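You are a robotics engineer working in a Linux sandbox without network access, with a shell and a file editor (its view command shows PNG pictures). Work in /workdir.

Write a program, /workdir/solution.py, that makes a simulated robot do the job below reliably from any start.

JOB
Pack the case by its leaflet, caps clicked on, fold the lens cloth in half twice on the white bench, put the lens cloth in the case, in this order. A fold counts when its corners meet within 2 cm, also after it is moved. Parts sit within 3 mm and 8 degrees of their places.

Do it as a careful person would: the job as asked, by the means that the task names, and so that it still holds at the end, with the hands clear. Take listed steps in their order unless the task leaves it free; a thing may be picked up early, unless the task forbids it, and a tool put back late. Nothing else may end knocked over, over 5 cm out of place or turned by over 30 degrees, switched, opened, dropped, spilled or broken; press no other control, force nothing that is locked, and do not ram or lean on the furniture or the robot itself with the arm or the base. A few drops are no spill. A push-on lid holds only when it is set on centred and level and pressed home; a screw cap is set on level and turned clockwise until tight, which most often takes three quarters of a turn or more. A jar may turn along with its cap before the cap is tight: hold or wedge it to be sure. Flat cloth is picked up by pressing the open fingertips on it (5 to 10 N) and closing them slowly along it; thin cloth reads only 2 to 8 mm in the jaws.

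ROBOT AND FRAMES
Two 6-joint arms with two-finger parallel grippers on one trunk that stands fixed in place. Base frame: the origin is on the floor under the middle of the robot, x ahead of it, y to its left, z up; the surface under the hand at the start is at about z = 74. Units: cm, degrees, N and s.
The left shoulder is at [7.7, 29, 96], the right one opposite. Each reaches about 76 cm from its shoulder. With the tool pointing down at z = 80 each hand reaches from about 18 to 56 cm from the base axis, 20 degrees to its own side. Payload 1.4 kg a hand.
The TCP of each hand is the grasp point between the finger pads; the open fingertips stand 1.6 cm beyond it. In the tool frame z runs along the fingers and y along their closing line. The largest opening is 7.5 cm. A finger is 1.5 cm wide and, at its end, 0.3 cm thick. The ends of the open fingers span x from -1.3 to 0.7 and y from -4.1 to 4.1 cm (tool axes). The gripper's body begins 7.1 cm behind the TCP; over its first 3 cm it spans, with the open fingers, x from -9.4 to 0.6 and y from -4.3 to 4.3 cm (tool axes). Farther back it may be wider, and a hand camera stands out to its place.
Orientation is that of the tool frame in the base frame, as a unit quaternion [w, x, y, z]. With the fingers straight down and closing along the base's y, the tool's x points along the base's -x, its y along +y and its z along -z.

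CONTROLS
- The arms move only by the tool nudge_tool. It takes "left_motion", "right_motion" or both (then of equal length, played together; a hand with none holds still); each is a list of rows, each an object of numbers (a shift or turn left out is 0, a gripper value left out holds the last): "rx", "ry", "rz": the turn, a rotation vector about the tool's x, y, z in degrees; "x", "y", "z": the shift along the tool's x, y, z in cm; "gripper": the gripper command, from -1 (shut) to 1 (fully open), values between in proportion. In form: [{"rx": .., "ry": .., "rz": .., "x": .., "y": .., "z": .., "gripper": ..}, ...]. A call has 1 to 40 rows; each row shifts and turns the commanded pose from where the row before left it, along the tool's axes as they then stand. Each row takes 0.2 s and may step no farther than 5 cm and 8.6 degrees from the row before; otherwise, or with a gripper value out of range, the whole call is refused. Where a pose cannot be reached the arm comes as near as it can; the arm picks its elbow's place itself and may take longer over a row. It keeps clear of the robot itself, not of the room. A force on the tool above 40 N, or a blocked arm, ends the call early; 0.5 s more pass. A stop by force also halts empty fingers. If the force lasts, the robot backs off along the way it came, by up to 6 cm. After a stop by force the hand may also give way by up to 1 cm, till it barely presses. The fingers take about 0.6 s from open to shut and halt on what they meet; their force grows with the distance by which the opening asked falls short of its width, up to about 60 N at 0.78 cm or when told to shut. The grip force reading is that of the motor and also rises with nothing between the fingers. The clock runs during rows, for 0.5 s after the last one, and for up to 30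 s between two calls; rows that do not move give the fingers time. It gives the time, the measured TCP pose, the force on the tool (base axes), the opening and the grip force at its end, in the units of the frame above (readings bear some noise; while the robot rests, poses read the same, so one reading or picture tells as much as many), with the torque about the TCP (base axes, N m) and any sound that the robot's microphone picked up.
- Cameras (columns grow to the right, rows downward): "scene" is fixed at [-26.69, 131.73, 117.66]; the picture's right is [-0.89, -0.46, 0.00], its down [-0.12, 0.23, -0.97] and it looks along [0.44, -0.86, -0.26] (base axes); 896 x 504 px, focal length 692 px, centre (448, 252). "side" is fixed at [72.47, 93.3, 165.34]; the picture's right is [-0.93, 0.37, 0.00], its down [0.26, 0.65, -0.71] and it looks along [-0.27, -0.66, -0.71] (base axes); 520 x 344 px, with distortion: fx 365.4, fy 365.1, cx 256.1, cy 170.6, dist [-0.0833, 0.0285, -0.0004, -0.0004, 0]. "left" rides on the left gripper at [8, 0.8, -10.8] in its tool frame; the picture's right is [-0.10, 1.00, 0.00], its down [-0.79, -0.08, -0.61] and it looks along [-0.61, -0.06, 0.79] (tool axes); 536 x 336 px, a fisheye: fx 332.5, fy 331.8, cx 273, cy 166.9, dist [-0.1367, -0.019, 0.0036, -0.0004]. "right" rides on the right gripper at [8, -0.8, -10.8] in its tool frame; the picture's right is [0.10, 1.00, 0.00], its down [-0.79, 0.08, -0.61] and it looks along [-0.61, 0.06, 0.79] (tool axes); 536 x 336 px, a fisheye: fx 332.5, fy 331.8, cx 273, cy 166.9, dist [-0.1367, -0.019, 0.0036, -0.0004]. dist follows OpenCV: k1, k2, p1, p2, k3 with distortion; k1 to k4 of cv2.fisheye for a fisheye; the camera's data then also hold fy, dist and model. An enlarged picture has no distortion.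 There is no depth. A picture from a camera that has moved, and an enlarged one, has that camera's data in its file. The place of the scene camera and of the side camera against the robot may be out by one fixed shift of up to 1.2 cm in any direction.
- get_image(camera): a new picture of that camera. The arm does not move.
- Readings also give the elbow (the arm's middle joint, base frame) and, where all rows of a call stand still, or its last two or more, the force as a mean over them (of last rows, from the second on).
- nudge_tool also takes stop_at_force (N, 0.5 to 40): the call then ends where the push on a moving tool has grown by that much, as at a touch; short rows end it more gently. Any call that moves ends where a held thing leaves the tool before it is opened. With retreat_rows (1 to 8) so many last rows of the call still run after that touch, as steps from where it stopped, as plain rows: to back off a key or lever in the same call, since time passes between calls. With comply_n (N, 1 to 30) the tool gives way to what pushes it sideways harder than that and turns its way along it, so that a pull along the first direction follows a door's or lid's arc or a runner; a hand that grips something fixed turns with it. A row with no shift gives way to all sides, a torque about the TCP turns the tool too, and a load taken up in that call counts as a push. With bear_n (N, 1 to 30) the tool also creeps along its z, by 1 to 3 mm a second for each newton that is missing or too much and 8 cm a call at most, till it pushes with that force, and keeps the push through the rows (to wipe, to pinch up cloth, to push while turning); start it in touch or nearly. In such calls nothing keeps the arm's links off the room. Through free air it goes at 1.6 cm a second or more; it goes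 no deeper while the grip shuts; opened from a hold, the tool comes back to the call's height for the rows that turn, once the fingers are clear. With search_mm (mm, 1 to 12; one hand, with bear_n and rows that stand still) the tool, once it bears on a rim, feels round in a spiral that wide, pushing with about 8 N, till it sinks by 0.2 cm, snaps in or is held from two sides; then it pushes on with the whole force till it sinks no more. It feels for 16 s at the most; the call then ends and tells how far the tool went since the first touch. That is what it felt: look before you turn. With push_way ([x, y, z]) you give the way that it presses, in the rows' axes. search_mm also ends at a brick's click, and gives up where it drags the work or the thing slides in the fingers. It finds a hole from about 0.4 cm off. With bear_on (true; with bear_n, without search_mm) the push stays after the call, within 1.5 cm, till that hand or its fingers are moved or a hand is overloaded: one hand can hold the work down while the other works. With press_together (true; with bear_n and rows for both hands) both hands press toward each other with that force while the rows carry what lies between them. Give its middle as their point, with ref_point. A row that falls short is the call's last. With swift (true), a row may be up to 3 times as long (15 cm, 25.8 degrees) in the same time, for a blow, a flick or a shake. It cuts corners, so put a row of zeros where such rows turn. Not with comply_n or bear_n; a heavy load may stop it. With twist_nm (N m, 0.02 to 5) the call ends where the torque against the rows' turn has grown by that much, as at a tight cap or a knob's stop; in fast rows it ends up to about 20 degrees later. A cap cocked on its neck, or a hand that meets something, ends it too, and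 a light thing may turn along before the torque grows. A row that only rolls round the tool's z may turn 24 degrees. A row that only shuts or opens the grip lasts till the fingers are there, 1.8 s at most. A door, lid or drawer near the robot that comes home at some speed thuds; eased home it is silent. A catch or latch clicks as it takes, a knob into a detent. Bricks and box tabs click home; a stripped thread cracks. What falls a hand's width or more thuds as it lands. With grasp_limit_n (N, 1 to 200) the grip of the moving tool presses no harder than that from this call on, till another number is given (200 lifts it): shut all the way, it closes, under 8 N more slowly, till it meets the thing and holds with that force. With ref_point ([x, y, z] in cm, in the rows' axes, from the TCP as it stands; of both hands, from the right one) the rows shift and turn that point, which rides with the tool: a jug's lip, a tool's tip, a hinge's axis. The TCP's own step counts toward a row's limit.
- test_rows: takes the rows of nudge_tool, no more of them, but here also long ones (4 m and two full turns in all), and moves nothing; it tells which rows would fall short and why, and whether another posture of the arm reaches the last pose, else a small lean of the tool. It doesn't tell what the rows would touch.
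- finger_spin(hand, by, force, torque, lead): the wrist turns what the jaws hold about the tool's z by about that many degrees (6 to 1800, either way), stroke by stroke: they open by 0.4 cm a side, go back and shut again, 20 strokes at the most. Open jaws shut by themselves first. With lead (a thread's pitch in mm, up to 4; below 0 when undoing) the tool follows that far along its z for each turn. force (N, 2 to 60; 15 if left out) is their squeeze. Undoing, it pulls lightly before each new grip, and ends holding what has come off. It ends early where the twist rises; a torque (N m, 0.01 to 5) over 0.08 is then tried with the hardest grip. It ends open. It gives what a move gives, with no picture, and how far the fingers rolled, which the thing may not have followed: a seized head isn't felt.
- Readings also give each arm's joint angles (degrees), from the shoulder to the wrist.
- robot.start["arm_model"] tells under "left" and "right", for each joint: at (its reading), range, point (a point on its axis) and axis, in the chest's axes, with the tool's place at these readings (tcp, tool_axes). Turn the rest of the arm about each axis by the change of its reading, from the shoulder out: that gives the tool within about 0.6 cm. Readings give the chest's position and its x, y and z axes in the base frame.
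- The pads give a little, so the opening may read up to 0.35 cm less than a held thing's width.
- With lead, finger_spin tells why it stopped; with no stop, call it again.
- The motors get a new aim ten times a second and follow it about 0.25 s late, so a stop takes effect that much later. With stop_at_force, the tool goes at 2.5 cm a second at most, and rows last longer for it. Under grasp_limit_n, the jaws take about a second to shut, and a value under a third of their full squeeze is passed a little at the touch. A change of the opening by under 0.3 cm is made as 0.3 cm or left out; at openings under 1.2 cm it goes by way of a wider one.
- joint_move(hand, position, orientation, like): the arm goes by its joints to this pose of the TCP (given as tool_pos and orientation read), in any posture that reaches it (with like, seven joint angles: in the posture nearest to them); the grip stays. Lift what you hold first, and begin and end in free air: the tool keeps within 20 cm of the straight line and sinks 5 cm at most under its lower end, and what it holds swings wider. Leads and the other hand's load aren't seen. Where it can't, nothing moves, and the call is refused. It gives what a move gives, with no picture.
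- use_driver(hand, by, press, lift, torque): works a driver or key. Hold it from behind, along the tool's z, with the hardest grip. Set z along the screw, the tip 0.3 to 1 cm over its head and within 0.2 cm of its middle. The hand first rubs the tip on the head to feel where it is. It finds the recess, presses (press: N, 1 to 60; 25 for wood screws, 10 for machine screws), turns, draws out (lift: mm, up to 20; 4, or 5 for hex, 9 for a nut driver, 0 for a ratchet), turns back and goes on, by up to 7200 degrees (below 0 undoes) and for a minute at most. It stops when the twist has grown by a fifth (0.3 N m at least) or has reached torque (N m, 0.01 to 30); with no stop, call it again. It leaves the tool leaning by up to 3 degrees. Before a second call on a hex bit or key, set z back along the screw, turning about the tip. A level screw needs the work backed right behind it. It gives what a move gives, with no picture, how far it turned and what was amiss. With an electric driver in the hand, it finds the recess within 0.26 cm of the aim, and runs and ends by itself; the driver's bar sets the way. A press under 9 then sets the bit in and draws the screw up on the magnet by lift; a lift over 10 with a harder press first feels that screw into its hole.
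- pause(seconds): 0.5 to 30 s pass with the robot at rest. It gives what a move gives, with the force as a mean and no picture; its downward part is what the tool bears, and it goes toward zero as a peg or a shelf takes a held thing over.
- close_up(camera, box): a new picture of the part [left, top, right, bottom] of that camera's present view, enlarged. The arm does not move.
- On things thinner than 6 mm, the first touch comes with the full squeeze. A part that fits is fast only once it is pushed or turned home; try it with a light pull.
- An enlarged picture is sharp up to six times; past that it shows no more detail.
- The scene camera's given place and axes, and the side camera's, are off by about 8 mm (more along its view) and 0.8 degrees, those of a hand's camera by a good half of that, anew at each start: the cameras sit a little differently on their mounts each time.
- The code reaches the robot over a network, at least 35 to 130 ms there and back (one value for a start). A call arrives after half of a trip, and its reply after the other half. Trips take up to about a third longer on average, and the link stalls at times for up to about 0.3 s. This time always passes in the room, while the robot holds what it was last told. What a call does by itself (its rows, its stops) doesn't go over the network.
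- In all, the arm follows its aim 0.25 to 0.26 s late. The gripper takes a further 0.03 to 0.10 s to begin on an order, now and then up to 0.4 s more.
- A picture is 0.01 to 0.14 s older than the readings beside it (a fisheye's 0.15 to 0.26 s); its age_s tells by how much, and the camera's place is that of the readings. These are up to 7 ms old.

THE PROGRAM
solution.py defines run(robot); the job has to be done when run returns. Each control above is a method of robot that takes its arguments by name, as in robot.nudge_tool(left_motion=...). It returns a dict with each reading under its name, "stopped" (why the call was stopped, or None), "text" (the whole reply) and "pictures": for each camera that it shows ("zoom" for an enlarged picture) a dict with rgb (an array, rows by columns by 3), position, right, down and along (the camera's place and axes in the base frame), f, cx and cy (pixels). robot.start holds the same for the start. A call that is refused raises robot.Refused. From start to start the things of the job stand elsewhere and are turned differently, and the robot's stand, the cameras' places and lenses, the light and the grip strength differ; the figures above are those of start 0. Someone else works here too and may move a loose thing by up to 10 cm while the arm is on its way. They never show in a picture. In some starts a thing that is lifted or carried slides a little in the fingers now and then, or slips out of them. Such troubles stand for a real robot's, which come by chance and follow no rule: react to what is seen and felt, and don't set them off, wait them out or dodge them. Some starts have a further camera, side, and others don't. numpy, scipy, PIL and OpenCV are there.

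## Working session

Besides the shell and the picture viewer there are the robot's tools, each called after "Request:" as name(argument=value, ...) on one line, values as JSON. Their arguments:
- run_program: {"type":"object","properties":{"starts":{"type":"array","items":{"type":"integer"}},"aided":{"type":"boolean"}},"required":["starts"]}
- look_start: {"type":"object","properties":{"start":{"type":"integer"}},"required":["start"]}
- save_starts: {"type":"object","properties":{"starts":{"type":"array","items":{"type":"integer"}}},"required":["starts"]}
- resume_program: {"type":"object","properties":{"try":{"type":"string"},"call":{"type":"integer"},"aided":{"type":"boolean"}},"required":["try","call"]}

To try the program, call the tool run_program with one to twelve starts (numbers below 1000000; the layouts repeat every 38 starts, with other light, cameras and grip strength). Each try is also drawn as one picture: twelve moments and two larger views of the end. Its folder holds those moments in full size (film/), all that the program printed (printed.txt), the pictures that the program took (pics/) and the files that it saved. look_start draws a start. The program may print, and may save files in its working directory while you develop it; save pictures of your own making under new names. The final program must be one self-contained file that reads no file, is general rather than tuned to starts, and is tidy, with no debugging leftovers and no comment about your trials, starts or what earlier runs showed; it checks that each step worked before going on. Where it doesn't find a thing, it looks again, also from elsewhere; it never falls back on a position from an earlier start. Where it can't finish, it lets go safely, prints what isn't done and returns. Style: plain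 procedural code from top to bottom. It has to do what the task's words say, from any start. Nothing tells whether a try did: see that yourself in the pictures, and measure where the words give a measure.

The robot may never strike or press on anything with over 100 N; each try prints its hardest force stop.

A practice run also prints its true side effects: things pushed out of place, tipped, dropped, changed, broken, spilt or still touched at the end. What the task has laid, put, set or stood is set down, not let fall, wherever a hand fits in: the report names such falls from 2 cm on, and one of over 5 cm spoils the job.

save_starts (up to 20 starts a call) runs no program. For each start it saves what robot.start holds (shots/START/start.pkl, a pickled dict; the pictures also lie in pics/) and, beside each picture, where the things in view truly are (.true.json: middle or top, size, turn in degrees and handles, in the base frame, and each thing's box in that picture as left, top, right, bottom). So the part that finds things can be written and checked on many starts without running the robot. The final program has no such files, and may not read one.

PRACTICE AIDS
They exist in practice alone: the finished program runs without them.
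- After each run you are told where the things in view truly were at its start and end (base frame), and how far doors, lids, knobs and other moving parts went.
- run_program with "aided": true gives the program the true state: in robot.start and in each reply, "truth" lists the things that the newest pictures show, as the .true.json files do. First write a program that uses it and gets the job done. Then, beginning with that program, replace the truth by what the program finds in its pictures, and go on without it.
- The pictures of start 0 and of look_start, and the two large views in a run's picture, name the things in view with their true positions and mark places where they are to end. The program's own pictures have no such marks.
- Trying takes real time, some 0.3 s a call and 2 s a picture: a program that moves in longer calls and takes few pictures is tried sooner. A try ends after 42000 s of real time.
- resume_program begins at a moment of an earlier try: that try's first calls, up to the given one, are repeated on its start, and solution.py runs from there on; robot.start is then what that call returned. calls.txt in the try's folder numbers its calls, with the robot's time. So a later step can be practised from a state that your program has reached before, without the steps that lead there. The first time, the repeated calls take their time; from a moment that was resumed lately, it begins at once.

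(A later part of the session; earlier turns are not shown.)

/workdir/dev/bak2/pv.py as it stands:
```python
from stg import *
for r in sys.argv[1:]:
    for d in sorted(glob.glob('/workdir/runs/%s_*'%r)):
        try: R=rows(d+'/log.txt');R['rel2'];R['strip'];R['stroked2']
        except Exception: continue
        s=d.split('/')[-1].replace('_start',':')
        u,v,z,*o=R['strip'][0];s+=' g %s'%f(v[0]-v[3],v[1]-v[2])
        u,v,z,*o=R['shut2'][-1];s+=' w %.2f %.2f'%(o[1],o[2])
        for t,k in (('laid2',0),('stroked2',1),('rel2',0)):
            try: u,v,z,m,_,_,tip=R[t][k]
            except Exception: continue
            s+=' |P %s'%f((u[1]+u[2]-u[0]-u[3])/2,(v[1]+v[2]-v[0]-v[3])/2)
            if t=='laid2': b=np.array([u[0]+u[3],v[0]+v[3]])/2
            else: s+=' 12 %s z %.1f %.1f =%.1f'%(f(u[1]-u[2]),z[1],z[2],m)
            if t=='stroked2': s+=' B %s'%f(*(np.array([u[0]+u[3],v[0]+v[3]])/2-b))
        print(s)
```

```bash
cd /workdir/dev; cat p8.py
```

```text
# ---------------------------------------------------------------- handling the cloth

TIP = shift(.7, 0, 1.6)     # the corner of the fingertips that meets the bench
INSET = 1.2                 # how far from the cloth's side the fingertips pinch
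LEANS = np.array([(turn, pitch, roll) for turn in range(-36, 37, 12) for pitch in (-15, -5, 5, 15, 25, 35, 40, 45)
                  for roll in range(-45, 61, 15)], float)
UPRIGHT = LEANS[(LEANS[:, 2] == 0) & (LEANS[:, 1] > 0)]
# First fold: how far past the middle each hand pinches, and its roll in laying down.
PAST, ROLL = {'left': .4, 'right': .1}, {'left': 15, 'right': 45}
GIRTH = np.array([8, 8, 8, 8, 6, 5, 4.5, 4.5, 4.5, 4.5])    # radii of an arm, from the shoulder to the hand
LOOSE, STRICT = (25, 50, 45), (10, 30, 12)      # leeways of a lean
NO_WAY = 50                 # the cost of what cannot be done
# Ways of the fingertips: distance to the side on which the cloth comes to lie, and height.
HOVER = np.array([(0, 0), (0, 7)])
LAY = np.array([(20, 14.5), (19, 12.2), (14, 10.3), (9, 7), (5, 3.5), (0, 1.2)])
GAPE = 4.7                  # opening of the fingers before they scoop
SWING = .8                  # degrees by which the line of the hands turns for each cm of laying down
PULLS = (13, 17, 21)        # how far the strip may be drawn in as its near end is lifted
HEM = np.array([2.45, .45])  # how far the scooped corner comes to lie beyond the fingertips, ahead and to the left
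EDGE = {'left': 2.9, 'right': 1.1}      # how far from the strip's sides the hands scoop
BEHIND, STAND, TILT = .4, .9, 4.5


def leaning(points, yaw, leans):
    """Tool poses with the fingertips at the points, for each lean (turn, pitch and roll) from the yaw."""
    turn, pitch, roll = np.reshape(leans, (-1, 3)).T
    R = Rotation.from_euler('ZXY', np.c_[yaw + turn, roll, 180 - pitch], degrees=True).as_matrix()
    poses = np.tile(np.eye(4), np.shape(points)[:-1] + (len(R), 1, 1))
    poses[..., :3, :3], poses[..., :3, 3] = R, np.asarray(points)[..., None, :] - R @ TIP[:3, 3]
    return poses


def way_points(places, line, way):
    """The points of a way that ends at each of the places, coming from the left of the line."""
    xy = np.reshape(places, (-1, 1, 2)) + way[:, :1] * direction(line + 90)
    return np.dstack([xy, np.broadcast_to(BENCH + way[:, 1], xy.shape[:2])])


def lean_costs(hand, points, yaw, leans, liked=(0, 15, 0), fence=(0, np.inf), leeway=LOOSE):
    """What each lean costs at each point; much if out of reach, in the way of things, or beyond the fence.

    The fence keeps the hands apart. It is given by its bearing and its distance from the fingertips.
    """
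    hull = few_hand_points(5) - TIP[:3, 3]
    cloud = hull[hull[:, 2] < -3] @ leaning(np.zeros(3), yaw, leans)[:, :3, :3].transpose(0, 2, 1)
    room = joint_room(hand, leaning(points, yaw, leans))
    free = (room > -8) & ((cloud[..., :2] @ direction(fence[0])).max(1) < fence[1])
    index = np.nonzero(free)
    cloud = points[index[:-1]][:, None] + cloud[index[-1]]
    free[index] = (on_map(W['floor'], cloud) < cloud[..., 2] - 1).all(1)
    return (3 * np.exp(-np.maximum(room, -8) / 3) + NO_WAY * (room < 0) + 9 * NO_WAY * ~free
            + (((leans - liked) / leeway) ** 2).sum(1))


def line_ends(middles, line, span):
    """Place, yaw and fence of each hand on a line: far apart both face along it, close together they face each other."""
    left, right = (middles + s * span / 2 * direction(line) for s in (1, -1))
    if span > 20:
        return {'right': (right, line, (line, 7.5)), 'left': (left, line, (line + 180, span - 9))}
    return {'right': (right, line, (line, 3.5)), 'left': (left, line + 180, (line + 180, 2.4))}


def skeleton(hand, poses):
    """Middles of balls, with the radii in GIRTH, that fill the arm at each of the poses."""
    q = np.radians(joints_for(hand, poses))
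    out = np.c_[direction(-SIDE[hand] * np.degrees(q[:, 0])), np.zeros(len(q))]
    angles = np.c_[q[:, 1], q[:, 1] + q[:, 2] - np.pi / 2, q[:, 1] + q[:, 2]][:, [0, 0, 0, 1, 2, 2, 2, 2], None]
    links = np.array([8.8, 8.8, 8.8, 6, 6.1, 6.1, 6.1, 6.1])[:, None] * (np.sin(angles) * out[:, None] + np.cos(angles) * [0, 0, 1])
    arm = [6, 30 * SIDE[hand], 96] + 2 * out[:, None] + np.cumsum(links, 1)
    return np.hstack([arm, placed_points(poses, np.array([(-4.4, 0, -16.6), (-4.4, 0, -11)]))])


def lean_pair(point, line, span, liked, leeway=LOOSE):
    """The cost and the poses of the best leans for both hands around a point, with the arms clear of each other."""
    costs, poses, balls = [], [], []
    for hand, (place, yaw, fence) in line_ends(point[:2], line, span).items():
        cost = lean_costs(hand, np.r_[place, point[2]][None], yaw, LEANS, liked[hand], fence, leeway)[0]
        good = cost.argsort()[:60]
        costs.append(cost[good])
        poses.append(leaning(np.r_[place, point[2]], yaw, LEANS[good]))
        balls.append(skeleton(hand, poses[-1]))
    gaps = (norm(balls[0][:, None, :, None] - balls[1][:, None]) - GIRTH[:, None] - GIRTH).min((2, 3))
    cost = costs[0][:, None] + costs[1] + np.exp(np.minimum(4 - gaps, 6))
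    i, j = np.unravel_index(cost.argmin(), cost.shape)
    note(('gap', gaps[i, j]))
    return cost[i, j], {'right': poses[0][i], 'left': poses[1][j]}


def both_cost(middles, line, span, way):
    """For each middle the cost of having both hands upright on the line, at the heights of the way."""
    return sum(lean_costs(hand, way_points(places, line, way), yaw, UPRIGHT, fence=fence).mean(1).min(-1)
               for hand, (places, yaw, fence) in line_ends(middles, line, span).items())


def lay_cost(end, line, span):
    """The cost of drawing the hanging cloth down till the fingertips are around the end."""
    liked, way = {hand: (0, 20, ROLL[hand]) for hand in SIDE}, LAY[[0, 3, -1]]
    return np.mean([lean_pair(point, line + SWING * aside, span, liked, LOOSE if aside else STRICT)[0]
                    for point, aside in zip(way_points(end, line, way)[0], way[:, 0])])


def flip_costs(middles, line, width, length, pull):
    """For each middle of a strip, the cost of laying its near end on its far end."""
    ahead, span = direction(line - 90), width - sum(EDGE.values())
    starts = middles - (length / 2 - 3) * ahead
    room = (middles - pull * ahead)[:, 0] - abs(ahead[1]) * width / 2 - W['front']
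    return (both_cost(starts - ahead, line, span, HOVER) + both_cost(starts - (pull - 8) * ahead, line, span, np.array([(0, 13)]))
            + both_cost(starts + (length - 1 - pull) * ahead, line, span, HOVER) + room / 15 + NO_WAY * (room < 2) + (pull - 13) / 2)


def free_places(line, width, length, step=2.0):
    """Middles at which such a rectangle lies on the bench, clear of all things."""
    middles = grid_points(np.arange(W['front'] + 6, 62, step), np.arange(-40, 40, step))[:, :2]
    ground = spots((middles[:, None], line, width, length), *grid_points(*[np.linspace(-1, 1, 15)] * 2).T[:2])
    return middles[((on_map(W['floor'], ground) == BENCH) & (ground[..., 0] > W['front'])).all(1)]


def cheapest(options, what):
    """The rest of the option whose first entry, its cost, is the lowest."""
    best = min(options, key=lambda option: option[0], default=[np.inf])
    note(('cost', what, round(best[0], 1)))
    if best[0] > NO_WAY / 3:
        raise Trouble('there is no way to ' + what)
    return best[1:]


def fingertips(hand):
    return (tool_now(hand) @ TIP)[:3, 3]


def gather(hands, widths, steps=np.zeros(3)):
    """Closes the fingers through the widths while each hand's command is shifted by the steps.

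    A fold that slips between the fingers stops the robot; then the rest is sent anew.
    """
    steps = np.broadcast_to(steps, (len(widths), 3))
    angles = {hand: np.array([joints_for(hand, shift(*step) @ W['command'][hand]) for step in steps]) for hand in hands}
    rows = np.arange(len(widths))
    for _ in range(4):
        if send({hand: q[rows] for hand, q in angles.items()}, widths[rows]):
            break
        done = abs(widths - max(map(opening, hands))).argmin()
        rows = np.r_[done, done:len(widths)]


def bear_down(hand, force):
    for _ in range(3):
        height = fingertips(hand)[2]
        if press(hand, TIP, force) and height - fingertips(hand)[2] < .6:
            break


def land(hand, down, width, force):
    """Presses the open fingertips on the cloth at the pose."""
    glide(hand, shift(z=.8) @ down, 1.5, width)
    settle(hand, shift(z=.8) @ down, within=(.15, .15, .4, .7, .7, 3))
    glide(hand, shift(z=-.2) @ down, .4)
    bear_down(hand, force)


def pinch(hands, width, sweep=(0, 0)):
    """Closes the fingers along the cloth on which they press; gives the hands that have not got it.

    With a sweep the hands move that way meanwhile, so that the finger on that side stays where it is.
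    The press is eased before the fingers shut, or cloth would jam under them.
    """
    W['squeeze'].update(dict.fromkeys(hands, 200))
    widths = np.arange(width, 1.25, -.35 if any(sweep) else -.2)
    gather(hands, widths, np.c_[np.outer((width - widths) / 2 + 1.3, sweep), (widths - width) / 20])
    for hand in hands:
        press(hand, TIP, 1.5)
    gather(hands, np.zeros(2))
    for hand in hands:
        press(hand, TIP, 0)
        if opening(hand) > .6 and any(sweep):
            note(('aim', 'jam', hand, opening(hand)))
            glide(hand, shift(z=.5) @ tool_now(hand), .2, opening(hand) + .35)
            gather([hand], np.zeros(3))
            note(('aim', 'jam', hand, opening(hand)))
    return [hand for hand in hands if opening(hand) < .08]


def scoop(downs, inward):
    """Gathers all layers at an edge of the cloth: one finger sweeps in over the bench while the other stays on the cloth."""
    for hand, down in downs.items():
        tip = (down @ TIP)[:3, 3]
        land(hand, pose(rot(TILT * np.r_[inward[1], -inward[0], 0]), tip) @ shift(*-tip) @ down, GAPE, 6)
    note('landed2')
    return pinch(downs, GAPE, inward)


def glide_all(ends):
    follow(paths_to({hand: tool_now(hand) for hand in ends}, ends, 1))


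def lift(hands, height):
    glide_all({hand: shift(z=height) @ tool_now(hand) for hand in hands})


def unpinch(hands, width, height=6):
    """Opens the fingers and lifts them off."""
    widths = np.minimum(np.arange(1.3, width + 1, .6), width)
    follow({hand: [tool_now(hand)] * len(widths) for hand in hands}, widths)
    lift(hands, height)


def slide(piece, goal, goal_line):
    """Draws the flat cloth over the bench under both fingertips, till its middle lies at the goal."""
    middle, line, width, length = piece
    steps = np.linspace(0, 1, 3 + int(max(norm(goal - middle), abs(goal_line - line) / 3) / 1.5))
    frames = np.array([pose(rot([0, 0, line - 90 + k * (goal_line - line)]), [*(middle + k * (goal - middle)), BENCH])
                       for k in steps])
    options = []
    for x, y, _ in grid_points(np.array([-1, 0, 1]) * (length / 2 - 5), np.array([-1, 0, 1]) * (width / 2 - 5.5)):
        way = apply(frames[-1], [x, y, 0]) - apply(frames[0], [x, y, 0])
        lead = unit(way) @ (apply(frames[0], [x, y, 0]) - frames[0][:3, 3])
        for hand in SIDE:
            for yaw in range(-180, 180, 30):
                for pitch in (5, 20, 35):
                    poses = frames @ tool([x, y, 0], yaw, pitch) @ inv(TIP)
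                    room, cloud = joint_room(hand, poses).min(), placed_points(poses, few_hand_points(6))
                    if room > 2 and (on_map(W['floor'], cloud) < cloud[..., 2] + 1).all():
                        options.append((-norm(way) - lead + pitch / 10 + 20 / room, hand, poses))
    hand, poses = cheapest(options, 'slide the cloth into reach')
    use(hand)
    travel(hand, shift(z=2) @ poses[0], 6)
    settle(hand, shift(z=.6) @ poses[0], within=(.5, .5, .4, .6, .6, 5))
    follow({hand: [poses[0]] * 8 + list(poses)}, bear_n=3)
    lag = (poses[-1] @ TIP)[:2, 3] - fingertips(hand)[:2]       # the soft wrist stays behind by about as much each time
    follow({hand: path_to(tool_now(hand), shift(*lag) @ poses[-1], least=8)}, bear_n=3)
    glide(hand, shift(z=4) @ tool_now(hand), 1.5)


def bring_near(piece):
    """Slides the flat cloth to where both hands reach the ends of its midline; tells whether that was needed."""
    middle, line, width, length = piece
    now, options = both_cost(middle, line, width - 2 * INSET, HOVER)[0], []
    for goal_line in range(70, 111, 10):
        middles = free_places(goal_line, width - 1, length - 1, 1.5)
        cost = both_cost(middles, goal_line, width - 2 * INSET, HOVER) + norm(middles - middle) / 40
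        options += [(c + abs(goal_line - line) / 100, m, goal_line) for c, m in zip(cost, middles)]
    goal, goal_line = cheapest(options + [(now - .8, middle, line)], 'reach the cloth with both hands')
    if goal is not middle:
        slide(piece, goal, goal_line)
    return goal is not middle


# ---------------------------------------------------------------- folding

def pose_to_see(hand, down, places):
    """The pose nearest to a hover over down at which the hand's camera shows most of the ground around the places."""
    view, wrist = W['open view'][hand], shift(-4.4, 0, -24)
    around = np.vstack([grid_points([x - 1.6, x + 1.6], [y - 1.6, y + 1.6]) for x, y in places])
    options = []
    for tilt, height, _ in grid_points(np.arange(0, 36, 5), np.arange(7, 20)):
        T = shift(z=height) @ down @ wrist @ twist([0, 0, 0, 0, tilt, 0]) @ inv(wrist)
        cloud = apply(T, hand_points(4))
        if (T @ TIP)[2, 3] > BENCH + 5.5 and (cloud[:, 2] > on_map(W['floor'], cloud) + 1.5).all():
            hidden = ~usable(view, project(view, apply(view['tool'] @ inv(T), around)))
            options.append((hidden.sum() + tilt / 25 + height / 15 + np.maximum(1 - joint_room(hand, T), 0), T))
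    return cheapest(options, 'look at the cloth')[0]


def upright_lean(hand, place, yaw, fence):
    return UPRIGHT[lean_costs(hand, way_points(place, 0, HOVER), yaw, UPRIGHT, fence=fence)[0].sum(0).argmin()]


def view_from_above(hand, down, places):
    """Takes a picture of the places and then hovers over the pose."""
    travel(hand, pose_to_see(hand, down, places), 4)
    view = look(hand)
    glide(hand, shift(z=4) @ down)
    return view


def aim_between(hand, down, piece):
    """Moves the pose for a pinch at the hand's side of the flat cloth till it is midway between the two corners."""
    line, place, out = piece[1], (down @ TIP)[:2, 3], direction(piece[1]) * SIDE[hand]
    corners, ahead = spots(piece, [1, -1], SIDE[hand]), direction(line - 90)
    view = view_from_above(hand, down, corners)
    seen = [see_corner(view, corner, bearing(corner - piece[0])) for corner in corners]
    edge = see_edge(view, place + INSET * out - 2.5 * ahead, 5 * ahead, -out)
    moved = [ahead @ (found - corner) for found, corner in zip(seen, corners) if found is not None]
    note(('aim', hand, *seen, edge))
    if edge is None and not moved:
        raise Trouble('the cloth is not where it was')
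    return shift(*((np.mean(moved) if moved else 0) + PAST[hand]) * ahead - (edge or 0) * out) @ down


def move_line(point, line, span, liked, leeway=LOOSE, width=None):
    """Brings the fingertips of both hands together onto a line around a point; with a width they open on the way."""
    for _ in range(3):
        left, right = fingertips('left'), fingertips('right')
        start, start_line, ways = (left + right) / 2, bearing(left - right), {hand: [tool_now(hand)] for hand in SIDE}
        for k in np.linspace(0, 1, 2 + int(max(norm(point - start) / 6, abs(line - start_line) / 15)))[1:]:
            poses = lean_pair(start + k * (point - start), start_line + k * (line - start_line), span, liked, leeway)[1]
            for hand, way in paths_to({hand: way[-1] for hand, way in ways.items()}, poses, .4 if width else 1.5, 4).items():
                ways[hand] += way
        widths = width and np.minimum(opening('left') + .7 * np.arange(2, len(ways['left']) + 1), width)
        done = follow({hand: way[1:] for hand, way in ways.items()}, widths)
        if min(map(opening, SIDE)) < .06:
            raise Trouble('the cloth slipped from the fingers')
        if done:
            return poses
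    raise Trouble('the hands met something')


def plan_strip(piece):
    """Where the fingertips end the first fold, and on what line, so that both hands reach the strip for the second."""
    middle, line, width, length = piece
    span, options = width - 2 * INSET, []
    for margin in (1.7, .8):
        W['floor'] = floor_map(margin)
        for goal_line in range(-20, 31, 10):
            middles, left = free_places(goal_line, width + 2 * margin, length / 2 + 3, 1.5), direction(goal_line + 90)
            ends = middles - (length / 4 - 2.3) * left
            cost = np.min([np.mean([flip_costs(middles + astray * left, goal_line + 90, length / 2, width, pull)
                                    for astray in (0, 1.5 * margin)], 0) for pull in PULLS], 0) + norm(middles - middle) / 100
            for i in (cost + both_cost(ends, goal_line, span, LAY[-1:]) / 10).argsort()[:12]:
                options.append(((cost[i] + lay_cost(ends[i], goal_line, span)) / 5 + abs(goal_line) / 500, ends[i], goal_line))
        if any(option[0] < 3 for option in options):
            break
    return cheapest(options, 'lay down the folded cloth')


def fold_first(piece):
    """Lifts the cloth by both ends of its midline, so that the halves hang together, and draws it down as a strip."""
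    middle, line, width, length = piece
    goal, goal_line = plan_strip(piece)
    W['floor'] = floor_map(.8)
    leans, downs = {}, {}
    park('left')
    for hand, (place, yaw, fence) in line_ends(middle, line, width - 2 * INSET).items():
        leans[hand] = upright_lean(hand, place, yaw, fence)
        downs[hand] = aim_between(hand, leaning(np.r_[place, BENCH], yaw, leans[hand])[0], piece)
    note(('fold', goal, goal_line, *leans.values()))
    empty = list(downs)
    for gape in (4.2, 4.6, 5.2):
        for hand in empty:
            land(hand, downs[hand], gape, 8)
        pinch(empty, gape)
        lift(empty, 1.5)
        empty = [hand for hand in SIDE if opening(hand) < .08]
        if not empty:
            break
        note(('aim', 'again', empty))
        lift(empty, 2)
    else:
        raise Trouble('the hands did not get the cloth')
    note('pinched')
    left, right = fingertips('left'), fingertips('right')
    span, rolled = norm(left - right) - .3, {hand: (0, leans[hand][1], ROLL[hand]) for hand in SIDE}
    lift(SIDE, 2)
    move_line((left + right) / 2 + [0, 0, 15.5], bearing(left - right), span, leans)
    for k, point in enumerate(way_points(goal, goal_line, LAY)[0]):
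        move_line(point, goal_line + SWING * LAY[k, 0], span, *((leans,) if k < 1 else (rolled,) if k < 4 else (rolled, STRICT)))
    unpinch(SIDE, 3.5)
    note('rel')
    park_both()
    return goal + (length / 4 - 2.3) * direction(goal_line + 90), goal_line + 90, length / 2, width


def scoop_end(piece):
    """Scoops up both layers of the strip's near end. Gives the leans, and how far from the side the left hand holds."""
    _, line, width, _ = piece
    axes = direction(line + np.array([-90, 0]))
    ends = line_ends(spots(piece, -1, 0) + [GAPE / 2 - STAND, (EDGE['right'] - EDGE['left']) / 2] @ axes, line, width - sum(EDGE.values()))
    leans, corners, empty = {hand: upright_lean(hand, *end) for hand, end in ends.items()}, {}, list(ends)
    park('left')
    for _ in range(4):
        downs = {}
        for hand in empty:
            corner, down = spots(piece, -1, SIDE[hand]), leaning(np.r_[ends[hand][0], BENCH], ends[hand][1], leans[hand])[0]
            seen = see_corner(view_from_above(hand, down, [corner]), corner, line + 90 - 45 * SIDE[hand])
            note(('aim', hand, corner, seen))
            corners[hand] = corner if seen is None else seen
            downs[hand] = shift(*corners[hand] - corner) @ down
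        empty = scoop(downs, axes[0])
        note('shut2')
        if not empty:
            inset, holds = (corners['left'] - fingertips('left')[:2]) @ axes[1], {hand: tool_now(hand) for hand in SIDE}
            glide_all({hand: shift(*.9 * axes[0], 4) @ T for hand, T in holds.items()})
            left_behind = cloth_share(look('left'), corners['left'] + [1.2, -1.5] @ axes, .8)
            note(('aim', 'behind', round(left_behind, 2)))
            note('lifted2')
            empty = [hand for hand in SIDE if opening(hand) < .08 or hand == 'left' and left_behind > BEHIND]
            if not empty:
                return leans, inset
            glide_all({hand: shift(*-axes[0] * (hand in empty), .5) @ T for hand, T in holds.items()})
        unpinch(empty, 3)
    raise Trouble('the hands do not get both layers of the cloth')


def smooth_hem(laid, axes):
    """Lets go of the rolled hem and unrolls it: one finger holds the cloth down behind it while the other opens over it."""
    unpinch(laid, 2, 3.5)
    note('free2')
    skim = rot(-4 * np.r_[axes[1], 0])
    for hand, T in laid.items():
        back = np.r_[(T @ TIP)[:2, 3] - 3 * axes[0], BENCH]
        down = pose(skim @ tool(back, *heading(T))[:3, :3], back) @ inv(TIP)
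        glide(hand, shift(z=3.5) @ down, 1.5, 1.2)
        land(hand, down, 1.2, 4)
    note('borne2')
    widths = np.arange(1.6, 7.3, .4)
    gather(laid, widths, np.outer((widths - 1.2) / 2 + 1, skim[:, :2] @ axes[0]))
    note('stroked2')


def fold_second(piece):
    """Lays the strip's near end on its far end and strokes it flat."""
    middle, line, width, length = piece
    axes = direction(line + np.array([-90, 0]))
    pull = cheapest([(flip_costs(middle[None], line, width, length, pull)[0] / 5, pull) for pull in PULLS], 'fold the strip')[0]
    leans, inset = scoop_end(piece)
    start, across = (fingertips('left') + fingertips('right'))[:2] / 2, (fingertips('left') - fingertips('right'))[:2]
    span, turn = norm(across) - .2, 0
    for along, z in (6.1 - pull, 13), (9.1 - pull, 10.5):
        move_line(np.r_[start + along * axes[0], BENCH + z], bearing(across), span, leans)
    note('way2')
    far = spots(piece, 1, 1) + [-pull, 2.4] @ axes
    for along, aside, z in (-5, 1.5, 5), (-2.5, 1.5, 2.7), (0, .5, 1.8), (0, 0, .8):
        end = far + ([along, aside - inset] - HEM) @ axes - span / 2 * direction(line + turn)
        poses = move_line(np.r_[end, BENCH + z], line + turn, span, leans, STRICT)
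        seen = see_corner(look('left'), far, line - 45) if aside else None
        note(('aim', 'far', far, seen, round(inset, 1)))
        far = far if seen is None else seen
        other = see_corner(look('right'), far - width * axes[1], line - 135, height=1.2) if aside and not along else None
        turn = turn if other is None else np.clip(bearing(far - other) - line, -6, 6)
    for hand, T in poses.items():
        settle(hand, T @ TIP, TIP, (.15, .15, .3, 4, 4, 8), 4)
    note('laid2')
    smooth_hem(poses, axes)
    lift(SIDE, 7)
    note('rel2')
    park('right')
    W['active'] = 'left'
    return far - [length / 4, width / 2] @ axes, line, width, length / 2


# ---------------------------------------------------------------- bringing the folded cloth into the case

NIP = 2.5       # how far from the closed corner the fingertips pinch
TRAIL = 10.0    # how far behind the fingertips lies the point about which the dragged cloth turns
LANE = -21.0    # the x, in the case's frame, along which it passes the case


def drag_way(place, course, reach):
    """Points of the fingertips and courses that draw the cloth along the front of the case and slantwise into the bay.

    The cloth's middle is reach behind the fingertips.
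    """
    case = W['scene']['case']
    slant = direction(45)
    pivot = apply(inv(case), np.r_[place - TRAIL * direction(course), BENCH])[:2]
    stations = [(LANE, min(pivot[1] - 8, CASE_HALF[1] + 12)), BAY_MIDDLE + LANE * slant / slant[0],
                BAY_MIDDLE - (TRAIL - reach + .8) * slant]
    stations = stations[2 if pivot[1] - pivot[0] < BAY_MIDDLE[1] + 4 else 1 if pivot[1] < CASE_HALF[1] + 14 else 0:]
    pivots, courses = [pivot], [course - bearing(case[:, 0])]
    for station in stations:
        turn = (bearing(station - pivots[-1]) - courses[-1] + 180) % 360 - 180
        swing, run = 1 + int(abs(turn) / 9), 1 + int(norm(station - pivots[-1]) / 2)
        pivots += [pivots[-1]] * swing + list(np.linspace(pivots[-1], station, run + 1)[1:])
        courses += list(courses[-1] + turn * np.minimum(np.arange(1, swing + run + 1) / swing, 1))
    xy = np.array(pivots) + TRAIL * direction(np.array(courses))
    outside = (abs(xy) - CASE_HALF).max(1)
    heights = np.interp(outside, [4, 8], [CASE_RIM + 1.5, 1.6])
    return apply(case, np.c_[xy, heights]), np.array(courses) + bearing(case[:, 0])


def plan_drag(points, courses):
    """The hand, its pose for the pinch and its poses along as much of the way as is best done with one hold."""
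    holds = []
    for hand in SIDE:
        for flip in (0, 180):
            along = np.array([lean_costs(hand, p[None], c + flip, LEANS, (0, 20, 0))[0] for p, c in zip(points, courses)])
            take = np.array([lean_costs(hand, way_points(p[:2], 0, HOVER), c + flip, UPRIGHT, (0, 20, 0))[0].mean(0)
                             for p, c in zip(points, courses)]) + (UPRIGHT[:, 0] / 12) ** 2 + 9 * (points[:, 2:] > BENCH + 2)
            holds.append((hand, flip, along, take))
    rest = np.zeros(len(points))
    for i in range(len(points) - 2, -1, -1):
        options = [(2 + take[i].min() + np.maximum.accumulate(along[i:].min(1))[1:] + rest[i + 1:], hand, flip, along, take)
                   for hand, flip, along, take in holds]
        cost, hand, flip, along, take = min(options, key=lambda option: option[0].min())
        rest[i] = cost.min()
    cheapest([(rest[0] - 4,)], 'bring the cloth to the case')
    poses = [leaning(p, c + flip, LEANS[k])[0] for p, c, k in zip(points[:cost.argmin() + 2], courses, along.argmin(1))]
    return hand, leaning(np.r_[points[0, :2], BENCH], courses[0] + flip, UPRIGHT[take[0].argmin()])[0], poses


def drag(hand, down, poses):
    """Pinches the cloth at the pose down and draws it through the poses, as far as it stays in the fingers."""
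    land(hand, down, 6, 5)
    if pinch([hand], 6):
        return
    note('nipped')
    way = sum((path_to(A, B, 1.5, 5) for A, B in zip([tool_now(hand)] + poses, poses)), [])
    for i in range(0, len(way), 12):
        if not follow({hand: way[i:i + 12]}) or opening(hand) < .08:
            return
        note('dragged')
    glide(hand, shift(z=BENCH + 1.2 - fingertips(hand)[2]) @ tool_now(hand), .6)


def stow(piece, course):
    """Draws the folded cloth by its closed corner, which points along the course, till it is seen in the bay."""
    for _ in range(7):
        middle, line, width, length = piece
        reach = np.hypot(width, length) / 2 - NIP
        place = middle + reach * direction(course)
        points, courses = drag_way(place, course, reach)
        hand, down, poses = plan_drag(points, courses)
        note(('drag', hand, place, course, heading(down), len(poses), len(points)))
        use(hand)
        travel(hand, shift(z=7) @ down, 6)
        corner = place + NIP * direction(course)
        seen = see_corner(look(hand), corner, course, 4, .7)
        drag(hand, down if seen is None else shift(*seen - corner) @ down, poses[1:])
        course = courses[norm(points[:, :2] - fingertips(hand)[:2]).argmin()]
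        piece = fingertips(hand)[:2] - reach * direction(course), course + 45, width, length
        unpinch([hand], 4.5)
        note('left')
        piece = rectangle(see_cloth(hand, piece), course + 45)
        course = piece[1] - 45
        note(('aim', 'bay', apply(inv(W['scene']['case']), [*piece[0], BENCH])[:2] - BAY_MIDDLE, piece[1:]))
        if max(piece[2:]) > 1.5 * max(width, length):
            raise Trouble('the cloth has come unfolded')
        if (abs(apply(inv(W['scene']['case']), [*piece[0], BENCH])[:2] - BAY_MIDDLE) < 3).all():
            return
    raise Trouble('the cloth does not get into the bay')
```

```bash
cd /workdir/dev; cat p9.py; python3 pv.py 107; python3 stg.py 107; cat pv.py stg.py zm.py
```

```text
# ---------------------------------------------------------------- the job

def let_cloth_go():
    """Lowers what the hands hold of the cloth, lets go and gets the hands out of the way."""
    holding = [hand for hand in SIDE if opening(hand) < 1.2]
    if holding:
        follow(paths_to({hand: tool_now(hand) for hand in holding},
                        {hand: shift(z=on_map(W['floor'], fingertips(hand)) + 1.5 - fingertips(hand)[2]) @ tool_now(hand)
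                         for hand in holding}, 1))
        unpinch(holding, 4)
    back_off()
    park_both()


def fold_cloth():
    """Folds the cloth twice, looking at its outline before and after each step. Gives the packet's rectangle."""
    piece = rectangle(W['cloth']) if len(W['cloth']) else (apply(W['scene']['case'], [-8, 35, 0])[:2], 90, 40, 40)
    piece, slides = rectangle(see_cloth('left', piece)), 0
    side = (piece[2] + piece[3]) / 2
    for _ in range(10):
        try:
            if min(piece[2:]) > .75 * side:
                slides += 1
                if slides > 4 or not bring_near(piece):
                    note(('stage', 'FLAT', piece))
                    piece = fold_first(piece)
            elif piece[3] > .75 * side:
                note(('stage', 'STRIP', piece))
                piece = fold_second(piece)
            elif piece[2] < .75 * side:
                note(('stage', 'PACKET', piece))
                return piece
        except Trouble:
            note(('trouble',))
            let_cloth_go()
        piece = rectangle(see_cloth('left', piece), piece[1])
    raise Trouble('the cloth does not get folded')


def run(robot):
    W.update({'robot': robot, 'reply': robot.start, 'heard': '', 'active': None, 'command': {}, 'open view': {},
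              'scene': {}, 'lost': {}, 'missed': [], 'clicked': set(), 'adrift': set(),
              'whites': {hand: [] for hand in SIDE}})
    for key, value in (('offset', np.zeros(6)), ('drift', np.zeros(3)), ('mount', np.eye(4)), ('sag', np.zeros(6)),
                       ('squeeze', 200)):
        W[key] = dict.fromkeys(SIDE, value)
    to_do = ['packing the case', 'folding the cloth', 'putting the cloth in the case']
    try:
        views = survey()
        W['front'], W['cloth'] = find_front(views), cloth_outline(views)[0]
        pack_case()
        to_do.pop(0)
        note(('stage', 'PACKED', None))
        W['floor'] = floor_map(1.5)
        packet = fold_cloth()
        to_do.pop(0)
        stow(packet, packet[1] + 135)
        to_do.pop(0)
        park(W['active'])
    except Trouble as trouble:
        note(('trouble',))
        print('Not done: %s, as %s.' % (', '.join(to_do) or 'parking the hand', trouble))
        with contextlib.suppress(Trouble):
            let_cloth_go() if 'floor' in W else back_off()
2892 g +.6 +.0 s +.5 w 38 48 |-2.9 -.1 |-.4 +.4 d +.6 z 1.6 1.7 |-5.6 +.2 |-5.1 -.1 d -1.9 z 0.8 0.4 B -.2 -.2 =6.5
2899 g +.5 +.1 s +.6 w 46 100 |-2.7 -.2 |-1.1 +.3 d +2.0 z 1.6 1.6 |+.5 +.5 |+.5 +.5 d +.9 z 1.3 1.5 B +.0 -.1 =1.9
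2918 g -.1 -.4 s +.6 w 22 24 |-2.4 -1.2 |+.4 -.1 d +2.4 z 0.3 2.0 |+1.5 +.0 |+1.2 -.1 d +.9 z 0.1 1.3 B -.2 -.1 =1.9
2930 g +.8 +.0 s +.4 w 47 32 |-3.2 -.3 |-.6 -.2 d +1.6 z 1.6 2.0 |+.2 +.0 |+.1 +.0 d +1.1 z 1.1 1.4 B -.3 +.0 =1.5
2937 g +1.0 -.2 s +.5 w* 23 34 |-3.7 +.5 |-1.7 +.9 d +1.9 z 0.4 0.7 |-1.1 +1.1 |-1.1 +1.1 d +1.8 z 0.7 0.4 B -.5 +.4 =3.3
2956 g +.3 -.4 s +.4 w 38 44 |-3.0 -.1 |-.5 +.4 d +1.5 z 1.6 1.8 |+.7 -.0 |+.5 -.3 d +1.2 z 0.9 1.4 B -.7 +.1 =1.5
2968 g +.7 +1.7 s +1.7 w 17 21 |-1.8 -1.5 |-.1 -1.4 d +1.6 z 1.7 1.4 |+1.4 -.4 |+.8 -.0 d +.1 z 0.9 1.3 B -.3 +.0 =2.0
2975 g +.0 +.2 s +.7 w 21 76 |-2.4 -.2 |-.0 -.3 d +2.6 z 0.4 1.8 |+.5 -.3 |+.5 -.3 d +1.5 z 0.4 1.3 B -.4 +.1 =1.9
2994 g -.2 -.4 s +.7 w 24 24 |-2.8 -.6 |+.8 -.2 d +1.9 z 1.2 1.8 |+1.7 -.0 |+1.5 -.1 d +1.1 z 0.8 1.2 B -.6 +.2 =2.5
3006 g +.7 +.1 s +.4 w 36 26 |-2.7 -.3 |-.1 -.0 d +1.1 z 1.6 1.8 |+1.0 -.1 |+.7 -.1 d +1.1 z 1.1 1.3 B -.7 -.0 =1.9
3013 g +.2 +.2 s +.7 w 23 38 |-1.8 -.5 |+.5 -.5 d +2.4 z 0.3 1.8 |+1.1 -.5 |+.8 -.6 d +1.4 z 0.3 1.4 B -.8 +.2 =2.3
3032 g -.1 -.3 s +.6 w 44 43 |-3.2 -.2 |-.7 +.5 d +1.6 z 1.5 1.7 |+.7 +.7 |+.5 +.4 d +1.1 z 0.9 1.3 B -.5 -.0 =1.8
107:2892 |st +.6 +.6 n +.0 |sh +.4 +.7 z 0.8 0.1 w 0.38 0.48 |wa +.3 +.7 |rel 03 +.9 +.7 12 -1.9 +.4 P -5.1 -.1 z 0.8 0.4 = 6.5
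107:2899 |st +.6 +.5 n +.1 |sh +.4 +.4 z 0.9 0.2 w 0.46 1.00 |wa +.0 +.9 |rel 03 +.5 +1.0 12 +.9 +.0 P +.5 +.5 z 1.3 1.5 = 1.9
107:2918 |st +.5 -.1 n -.4 |sh +.0 +.7 z 3.0 0.5 w 0.22 0.24 |wa +.1 +.6 |rel 03 +.4 +.5 12 +.9 -.4 P +1.2 -.1 z 0.1 1.3 = 1.9
107:2930 |st +.4 +.8 n +.0 |sh +.4 +.9 z 0.6 0.1 w 0.47 0.32 |wa +.2 +.9 |rel 03 +.6 +1.0 12 +1.1 -.5 P +.1 +.0 z 1.1 1.4 = 1.5
107:2937 |st +.6 +1.0 n -.2 |sh -.6 +2.3 z 1.9 0.4 w 0.23 0.34 |wa -.8 +2.8 |rel 03 -.4 +2.9 12 +1.8 +.2 P -1.1 +1.1 z 0.7 0.4 = 3.3
107:2956 |st +.3 +.3 n -.4 |sh +.2 +.2 z 0.4 0.0 w 0.38 0.44 |wa +.1 +.4 |rel 03 +.4 +.6 12 +1.2 -.6 P +.5 -.3 z 0.9 1.4 = 1.5
107:2968 |st +1.7 +.7 n +1.7 |sh +1.7 +.7 z 0.2 0.1 w 0.17 0.21 |wa +1.4 +.8 |rel 03 +1.3 +1.0 12 +.1 +.1 P +.8 -.0 z 0.9 1.3 = 2.0
107:2975 |st +.7 +.0 n +.2 |sh +.5 +.1 z 3.1 0.1 w 0.21 0.76 |wa +.3 +.1 |rel 03 +1.2 +.2 12 +1.5 -.5 P +.5 -.3 z 0.4 1.3 = 1.9
107:2994 |st +.6 -.2 n -.4 |sh +.2 +.1 z 0.7 0.1 w 0.24 0.24 |wa +.3 +.2 |rel 03 +.8 +.2 12 +1.1 -.1 P +1.5 -.1 z 0.8 1.2 = 2.5
107:3006 |st +.6 +.7 n +.1 |sh +.4 +.6 z 0.5 0.0 w 0.36 0.26 |wa +.2 +.8 |rel 03 +.7 +.8 12 +1.1 -.2 P +.7 -.1 z 1.1 1.3 = 1.9
107:3013 |st +.7 +.2 n +.2 |sh +.4 +.5 z 2.8 0.1 w 0.23 0.38 |wa +.6 +.3 |rel 03 +1.3 +.3 12 +1.4 -.6 P +.8 -.6 z 0.3 1.4 = 2.3
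107:3032 |st +.5 -.1 n -.3 |sh +.1 +.2 z 0.6 0.1 w 0.44 0.43 |wa +.0 +.4 |rel 03 +.6 +.6 12 +1.1 -.1 P +.5 +.4 z 0.9 1.3 = 1.8
from stg import *
for r in sys.argv[1:]:
    for d in sorted(glob.glob('/workdir/runs/%s_*'%r)):
        s=d.split('/')[-1].split('_start')[1]
        try: R=rows(d+'/log.txt');R['rel2'];R['strip'];R['stroked2']
        except Exception: print(s,'-');continue
        u,v,z,*o=R['strip'][0];s+=' g %s s %s'%(f(v[0]-v[3],v[1]-v[2]),f(u[1]-u[2]))
        u,v,z,*o=R['shut2'][-1];s+=' w%s %d %d'%('*'*(len(R['shut2'])-1),o[1]*100,o[2]*100)
        for t,k in (('laid2',0),('free2',0),('stroked2',0),('rel2',0)):
            try: u,v,z,m,_,_,tip=R[t][k]
            except Exception: continue
            s+=' |%s'%f((u[1]+u[2]-u[0]-u[3])/2,(v[1]+v[2]-v[0]-v[3])/2)
            if t=='laid2': b=np.array([u[0]+u[3],v[0]+v[3]])/2
            elif t!='stroked2': s+=' d %s z %.1f %.1f'%(f(u[1]-u[2]),z[1],z[2])
            if t=='rel2': s+=' B %s =%.1f'%(f(*(np.array([u[0]+u[3],v[0]+v[3]])/2-b)),m)
        print(s)
        if 'end' in R: print('    ',*['|%s d %s z %.1f %.1f =%.1f'%(f((u[1]+u[2]-u[0]-u[3])/2,(v[1]+v[2]-v[0]-v[3])/2),f(u[1]-u[2]),z[1],z[2],m) for u,v,z,m,*_ in R['end']])
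"""per-stage corner mismatches: python3 stg.py run [run..]"""
import sys,glob,re,numpy as np
def rows(f):
    out={}
    for l in open(f):
        m=re.match(r'(\w+)\s+u \[(.*?)\] v \[(.*?)\] z \[(.*?)\] max (\S+) w (\S+) (\S+)(?: \[(.*?)\])?',l)
        if m: out.setdefault(m[1],[]).append([np.array(m[i].split(),float) for i in (2,3,4)]+[float(m[5]),float(m[6]),float(m[7]),np.array((m[8] or '0 0 0').split(),float)])
    return out
def f(*a): return ' '.join(('%+.1f'%x).replace('0.','.') if abs(x)<.95 else '%+.1f'%x for x in a)
if __name__=='__main__':
  for r in sys.argv[1:]:
    for d in sorted(glob.glob('/workdir/runs/%s_*'%r)):
        try: R=rows(d+'/log.txt')
        except Exception: continue
        s=d.split('/')[-1].replace('_start',':')
        for t in ('strip','shut2','way2'):
            if t in R: u,v,z,*o=R[t][-1 if t=='shut2' else 0];s+=' |%s %s'%(t[:2],f(u[0]-u[3],v[0]-v[3]))+(' n %s'%f(v[1]-v[2]) if t=='strip' else ' z %.1f %.1f w %.2f %.2f'%(z[1],z[2],o[1],o[2]) if t=='shut2' else '')
        for t in ('rel2','end2'):
            if t in R:
                u,v,z,m,*o=R[t][0];s+=' |%s 03 %s 12 %s P %s z %.1f %.1f = %.1f'%(t[:3],f(u[0]-u[3],v[0]-v[3]),f(u[1]-u[2],v[1]-v[2]),f((u[1]+u[2]-u[0]-u[3])/2,(v[1]+v[2]-v[0]-v[3])/2),z[1],z[2],m) if t=='rel2' else ' > %.1f'%m
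        print(s)
"""montage of zooms: python3 zm.py run size start.."""
import cv2,glob,sys,numpy as np
n=int(sys.argv[2]);cols=[]
for d in sorted(glob.glob('/workdir/runs/%s_*'%sys.argv[1])):
    if sys.argv[3:] and d.split('start')[-1] not in sys.argv[3:]: continue
    F=sorted(glob.glob(d+'/z*.png'));tags=list(dict.fromkeys(f.split('_')[-1] for f in F))
    cols.append([cv2.resize(cv2.imread([f for f in F if f.endswith('_'+t)][-1 if t[:4]=='lift' else 0]),(n,n),interpolation=cv2.INTER_AREA) for t in tags])
m=max(map(len,cols));cv2.imwrite('/workdir/v/a.png',np.hstack([np.vstack(c+[np.zeros((n,n,3),np.uint8)]*(m-len(c))) for c in cols]))
```

```bash
cd /workdir/dev; cat p7.py; cat z4.py z9.py z2.py z1.py
```

```text
# ---------------------------------------------------------------- seeing the cloth

CELL = .25
MAP_X, MAP_Y = np.arange(10, 95, CELL), np.arange(-55, 75, CELL)


def top_view(views, z=BENCH + .15):
    """The bench seen from above, put together from the views, and where any of them shows it."""
    places = grid_points(MAP_X, MAP_Y, z)
    total, sight = np.zeros((len(places), 3)), np.zeros(len(places))
    for view in views:
        pixels, eye = project(view, places), view['camera'][:3, 3] - places
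        weight = usable(view, pixels) * (30 * eye[:, 2] / norm(eye) ** 2) ** 6
        total += sample(view['image'], pixels) * weight[:, None]
        sight += weight
    return (total / (sight[:, None] + 1e-12)).reshape(len(MAP_X), len(MAP_Y), 3), sight.reshape(len(MAP_X), -1) > .003


def yellowness(colours):
    """1 for the cloth and 0 for the bench, in light and in shade."""
    red, green, blue = np.moveaxis(colours, -1, 0)
    return np.clip((1 - blue / (green + 1e-3)) / .55, 0, 1) * (green > .7 * red) * (red > .95 * green) * (red > .25)


def find_front(views):
    """The x at which the bench begins."""
    image, seen = top_view(views, BENCH)
    pale = (image.min(2) > .55) & (image.min(2) > .8 * image.max(2)) | (yellowness(image) > .5)
    span = abs(MAP_Y - W['scene']['case'][1, 3] - 10) < 40
    off = ((seen & ~pale)[:, span].sum(1) >= .7 * seen[:, span].sum(1))
    nearest = min(T[0, 3] for T in W['scene'].values())
    return MAP_X[off & (MAP_X < nearest)].max(initial=17) + 1


def cloth_outline(views):
    """Points around the largest yellow patch, and those of them beyond which nothing is seen."""
    image, seen = top_view(views)
    yellow = (seen & (yellowness(image) > .5)).astype(np.uint8)
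    contours = cv2.findContours(cv2.morphologyEx(yellow, cv2.MORPH_OPEN, np.ones((3, 3))), cv2.RETR_EXTERNAL,
                                cv2.CHAIN_APPROX_NONE)[0]
    contour = max(contours, key=cv2.contourArea, default=None)
    if contour is None or cv2.contourArea(contour) * CELL ** 2 < 35:
        return np.zeros((0, 2)), np.zeros((0, 2))
    columns, rows = contour[:, 0].T
    outline = np.c_[MAP_X[rows], MAP_Y[columns]]
    return outline, outline[cv2.erode(seen.astype(np.uint8), np.ones((5, 5)))[rows, columns] == 0]


def rectangle(outline, line=90):
    """The smallest rectangle around the points: middle, the axis nearest to the line, width along it, and length."""
    (x, y), sizes, angle = cv2.minAreaRect(outline.astype(np.float32))
    k = round((line - angle) / 90)
    return np.array([x, y]), angle + 90 * k, sizes[k % 2] - .5, sizes[1 - k % 2] - .5


def spots(piece, ahead, across):
    """Points of a rectangle, by shares of its half length and half width."""
    middle, line, width, length = piece
    return (middle + np.multiply.outer(ahead, direction(line - 90)) * length / 2
            + np.multiply.outer(across, direction(line)) * width / 2)


def see_cloth(hand, piece):
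    """Looks at the cloth, which is thought to be this rectangle, till all of its outline is seen."""
    views, need = [], np.ones(8)
    targets = spots(piece, [-1, -1, -1, 0, 1, 1, 1, 0], [-1, 0, 1, 1, 1, 0, -1, -1])
    for attempt in range(8):
        hand, T, worth = best_view([hand] if attempt < 4 else SIDE, np.c_[targets, np.full(len(need), BENCH)], need)
        use(hand)
        travel(hand, T, FULL_OPEN)
        views.append(look(hand))
        outline, unsure = cloth_outline(views)
        if len(unsure) < .01 * len(outline):
            return outline
        need = need * (1 - .8 * worth)
        if len(unsure):
            unsure = unsure[::1 + len(unsure) // 8]
            targets = np.vstack([targets, unsure + 3 * unit(unsure - outline.mean(0))])
            need = np.r_[need / 3, np.ones(len(unsure))]
    raise Trouble('the cloth is not in plain sight')


def see_edge(view, start, along, inward):
    """How far inward of the stretch from start to start + along the view shows an edge of the cloth, or None."""
    across = np.arange(-3, 3.01, .05)
    places = start + np.linspace(0, 1, 15)[:, None, None] * along + across[:, None] * inward
    pixels = project(view, np.dstack([places, np.full(places.shape[:2], BENCH + .15)]))
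    yellow, seen = yellowness(sample(view['image'], pixels)), usable(view, pixels)
    steps = np.where(seen[:, 12:] & seen[:, :-12], yellow[:, 12:] - yellow[:, :-12], 0)
    found = [np.average(across[6:-6], weights=np.maximum(s - .7 * s.max(), 0)) for s in steps if s.max() > .5]
    return np.median(found) if len(found) > 3 else None


def see_corner(view, place, course, leg=1.5, height=.15):
    """The corner of the cloth that lies near the place and points along the course, or None if it is hidden.

    It is the corner of the right angle that just holds the cloth's tip, over legs of the given length.
    """
    steps = np.arange(-3 - leg, 4, .05)
    places = place + steps[:, None, None] * direction(course - 45) + steps[:, None] * direction(course + 45)
    pixels = project(view, np.dstack([places, np.full(places.shape[:2], BENCH + height)]))
    seen = usable(view, pixels)
    yellow = ((yellowness(sample(view['image'], pixels)) > .5) & seen).astype(np.uint8)
    cells = np.argwhere(cv2.morphologyEx(yellow, cv2.MORPH_OPEN, np.ones((5, 5))))
    if not len(cells):
        return None
    i, j = cells[cells.sum(1) > cells.sum(1).max() - leg / .05].max(0)
    plain = 10 < min(i, j) and max(i, j) < len(steps) - 6 and seen[norm(places - places[i, j]) < .7].all()
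    return places[i, j] if plain else None


def cloth_share(view, place, reach):
    """How much of the bench within reach of the place the view shows to be cloth."""
    pixels = project(view, grid_points(*(np.linspace(-reach, reach, 9) + place[:, None])))
    return (usable(view, pixels) & (yellowness(sample(view['image'], pixels)) > .5)).mean()



def pack_case(): pass
def verdict(): pass
def stow(*a): pass
_run4=run
def run(robot):
    globals().update(VAR.get(START,{}))
    if START in VAR: print(VAR[START])
    try: _run4(robot)
    except Exception: log(traceback.format_exc());print('CRASH',traceback.format_exc()[-200:])
    dump()
VAR={}
def tipstate(tag,way,stays):
    r=tc();c=np.zeros((4,3)) if r is None else np.c_[(r[:,:2]-FR['o'])@np.c_[FR['u'],[-FR['u'][1],FR['u'][0]]],r[:,2]-74]
    log('  ',tag,*['| %.2f %.1f %.1f'%(fingertips(h)@way+opening(h)/2-stays[h],np.degrees(tool_now(h)[2,1]*np.sign(tool_now(h)[:3,1]@way)),opening(h)) for h in SIDE],c[:,0].round(1),c[1:3,2].round(1))

FR['pics']=()
_note2=note
def note(tag):
    _note2(tag)
    if tag in ZOOM and not MOCK:
        v=look('left');z=close_look(v,fingertips('left')*[1,1,0]+[0,0,75 if tag in('free2','rel2') else fingertips('left')[2]+.5],5);save(tag,cv2.resize((z['image']*z['white']).clip(0,255).astype(np.uint8)[...,::-1],(240,240),interpolation=cv2.INTER_AREA))
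ZOOM=('lifted2','laid2','free2','rel2')
def starts(k,n=12): return [2204+38*(k+i//3)+(11,4,30)[i%3] for i in range(n)]

_run=run
def run(robot):
    try: _run(robot)
    except Exception: log(traceback.format_exc());print('CRASH',traceback.format_exc()[-200:])
    log('END',len(CALLS),W['reply']['time_s'],round(time.time()-T0))
    if 'truth' in robot.start and not MOCK: verdict();st('end')
    dump()



FR={};H=['left'];MOCK=os.getcwd().startswith('/tmp/mock');CC=[None]
_call3=call
def call(tool_name,**a):
    r=_call3(tool_name,**a)
    for t in r.get('truth',[]):
        if t['name']=='lens cloth' and 'own_corners' in t: CC[0]=(len(CALLS),np.array(t['own_corners']));CALLS[-1]['corners']=CC[0][1]
    return r
def tc(): return CC[0][1] if CC[0] and CC[0][0]==len(CALLS) else true_cloth() if 'truth' in W['robot'].start and not MOCK else None
def st(tag,pic=False):
    r=tc()
    if r is None: return
    u=FR.get('u',np.array([1.,0]))
    if FR.get('follow'): u=direction(bearing(fingertips(W['active'])[:2]-r[:,:2].mean(0))+135)
    M=np.c_[u,[-u[1],u[0]]];o=r[2,:2] if FR.get('follow') or 'o' not in FR else FR['o'];c=(r[:,:2]-o)@M;d=norm(r[:,None]-r[None])
    tp=[np.r_[(fingertips(h)[:2]-o)@M,fingertips(h)[2]-74].round(1) for h in (['left'] if not FR.get('follow') else [W['active']])]
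    log(f'{tag:7s} u',c[:,0].round(1),'v',c[:,1].round(1),'z',(r[:,2]-74).round(1),'max',d.max().round(1),'w',opening('left'),opening('right'),*tp,len(CALLS))
    if pic: scenepic(tag,r.mean(0)+[-4,-6,2],half=(85,50))
    return r
def gaps(r): return '%.1f/%.1f'%(norm(r[:,None]-r[None]).max(),norm((r[:,None]-r[None])[...,:2]).max())
_note1=note
def note(tag):
    if type(tag)==tuple:
        if tag[0]=='stage':
            log('STAGE',tag[1],'call',len(CALLS),W['reply']['time_s'],round(time.time()-T0),tag[2]);dump()
            if tag[1]=='PACKED' and 'truth' in W['robot'].start and not MOCK: verdict()
            c=tc()
            if tag[1]=='STRIP' and c is not None: c=c[:,:2];FR.update(u=unit(c[0]+c[3]-c[1]-c[2]),o=c[2]);st('strip')
            if tag[1]=='PACKET': FR['follow']=1
        elif tag[0]=='scoop':
            _,t,ends,way=tag;way=np.r_[way,0];r=tc();c=np.zeros((4,3)) if r is None else np.c_[(r[:,:2]-FR['o'])@np.c_[FR['u'],[-FR['u'][1],FR['u'][0]]],r[:,2]-74]
            log('  ',t,*['| %.1f %.1f %.1f'%((fingertips(h)-(ends[h]@TIP)[:3,3])@way+opening(h)/2,np.degrees(tool_now(h)[2,1]*np.sign(tool_now(h)[:3,1]@way)),opening(h)) for h in SIDE if h in ends],c[:,int(abs(way[1])>.7)].round(1),c[1:3,2].round(1))
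        elif tag[0] in('fold','drag','aim','cost') or tag[0]=='pair' and tag[1]>6: log(*tag)
        else: _note1(tag)
    elif tag.endswith('2') or tag in('nipped','left','dragged'):
        r=st(tag,tag in FR.get('pics',('rel2','end2')))
        if tag in('rel2','end2','left') and r is not None: print(tag,gaps(r),end=' ')
    elif tag=='rel':
        c=tc()
        if c is None: return
        U=unit((c[1]+c[2]-c[0]-c[3])[:2]);u,v=c[:,:2]@U,c[:,:2]@direction(bearing(U)-90)
        print('fold 1 gap %.1f %.1f shear %.1f %.1f'%(v[0]-v[3],v[1]-v[2],u[0]-u[3],u[1]-u[2]),end=' ')
T0=time.time()
if MOCK:
    def cloth_share(*a): return 0
    def pack_case(_p=pack_case):
        if os.environ.get('PACK'): return _p()
        for n in ORDER: W['scene'][n]=goal_of(n)
    def slide(piece,goal,goal_line,_s=slide): _s(piece,goal,goal_line);FR['slid']=(goal,goal_line)
    def see_cloth(hand,piece):
        if 'slid' in FR: piece=(*FR.pop('slid'),*piece[2:])
        if min(piece[2:])>18: piece=(*piece[:2],28.2,28.2)
        return spots((*piece[:2],piece[2]+.5,piece[3]+.5),np.array([-1,-1,1,1]),np.array([-1,1,1,-1]))
```

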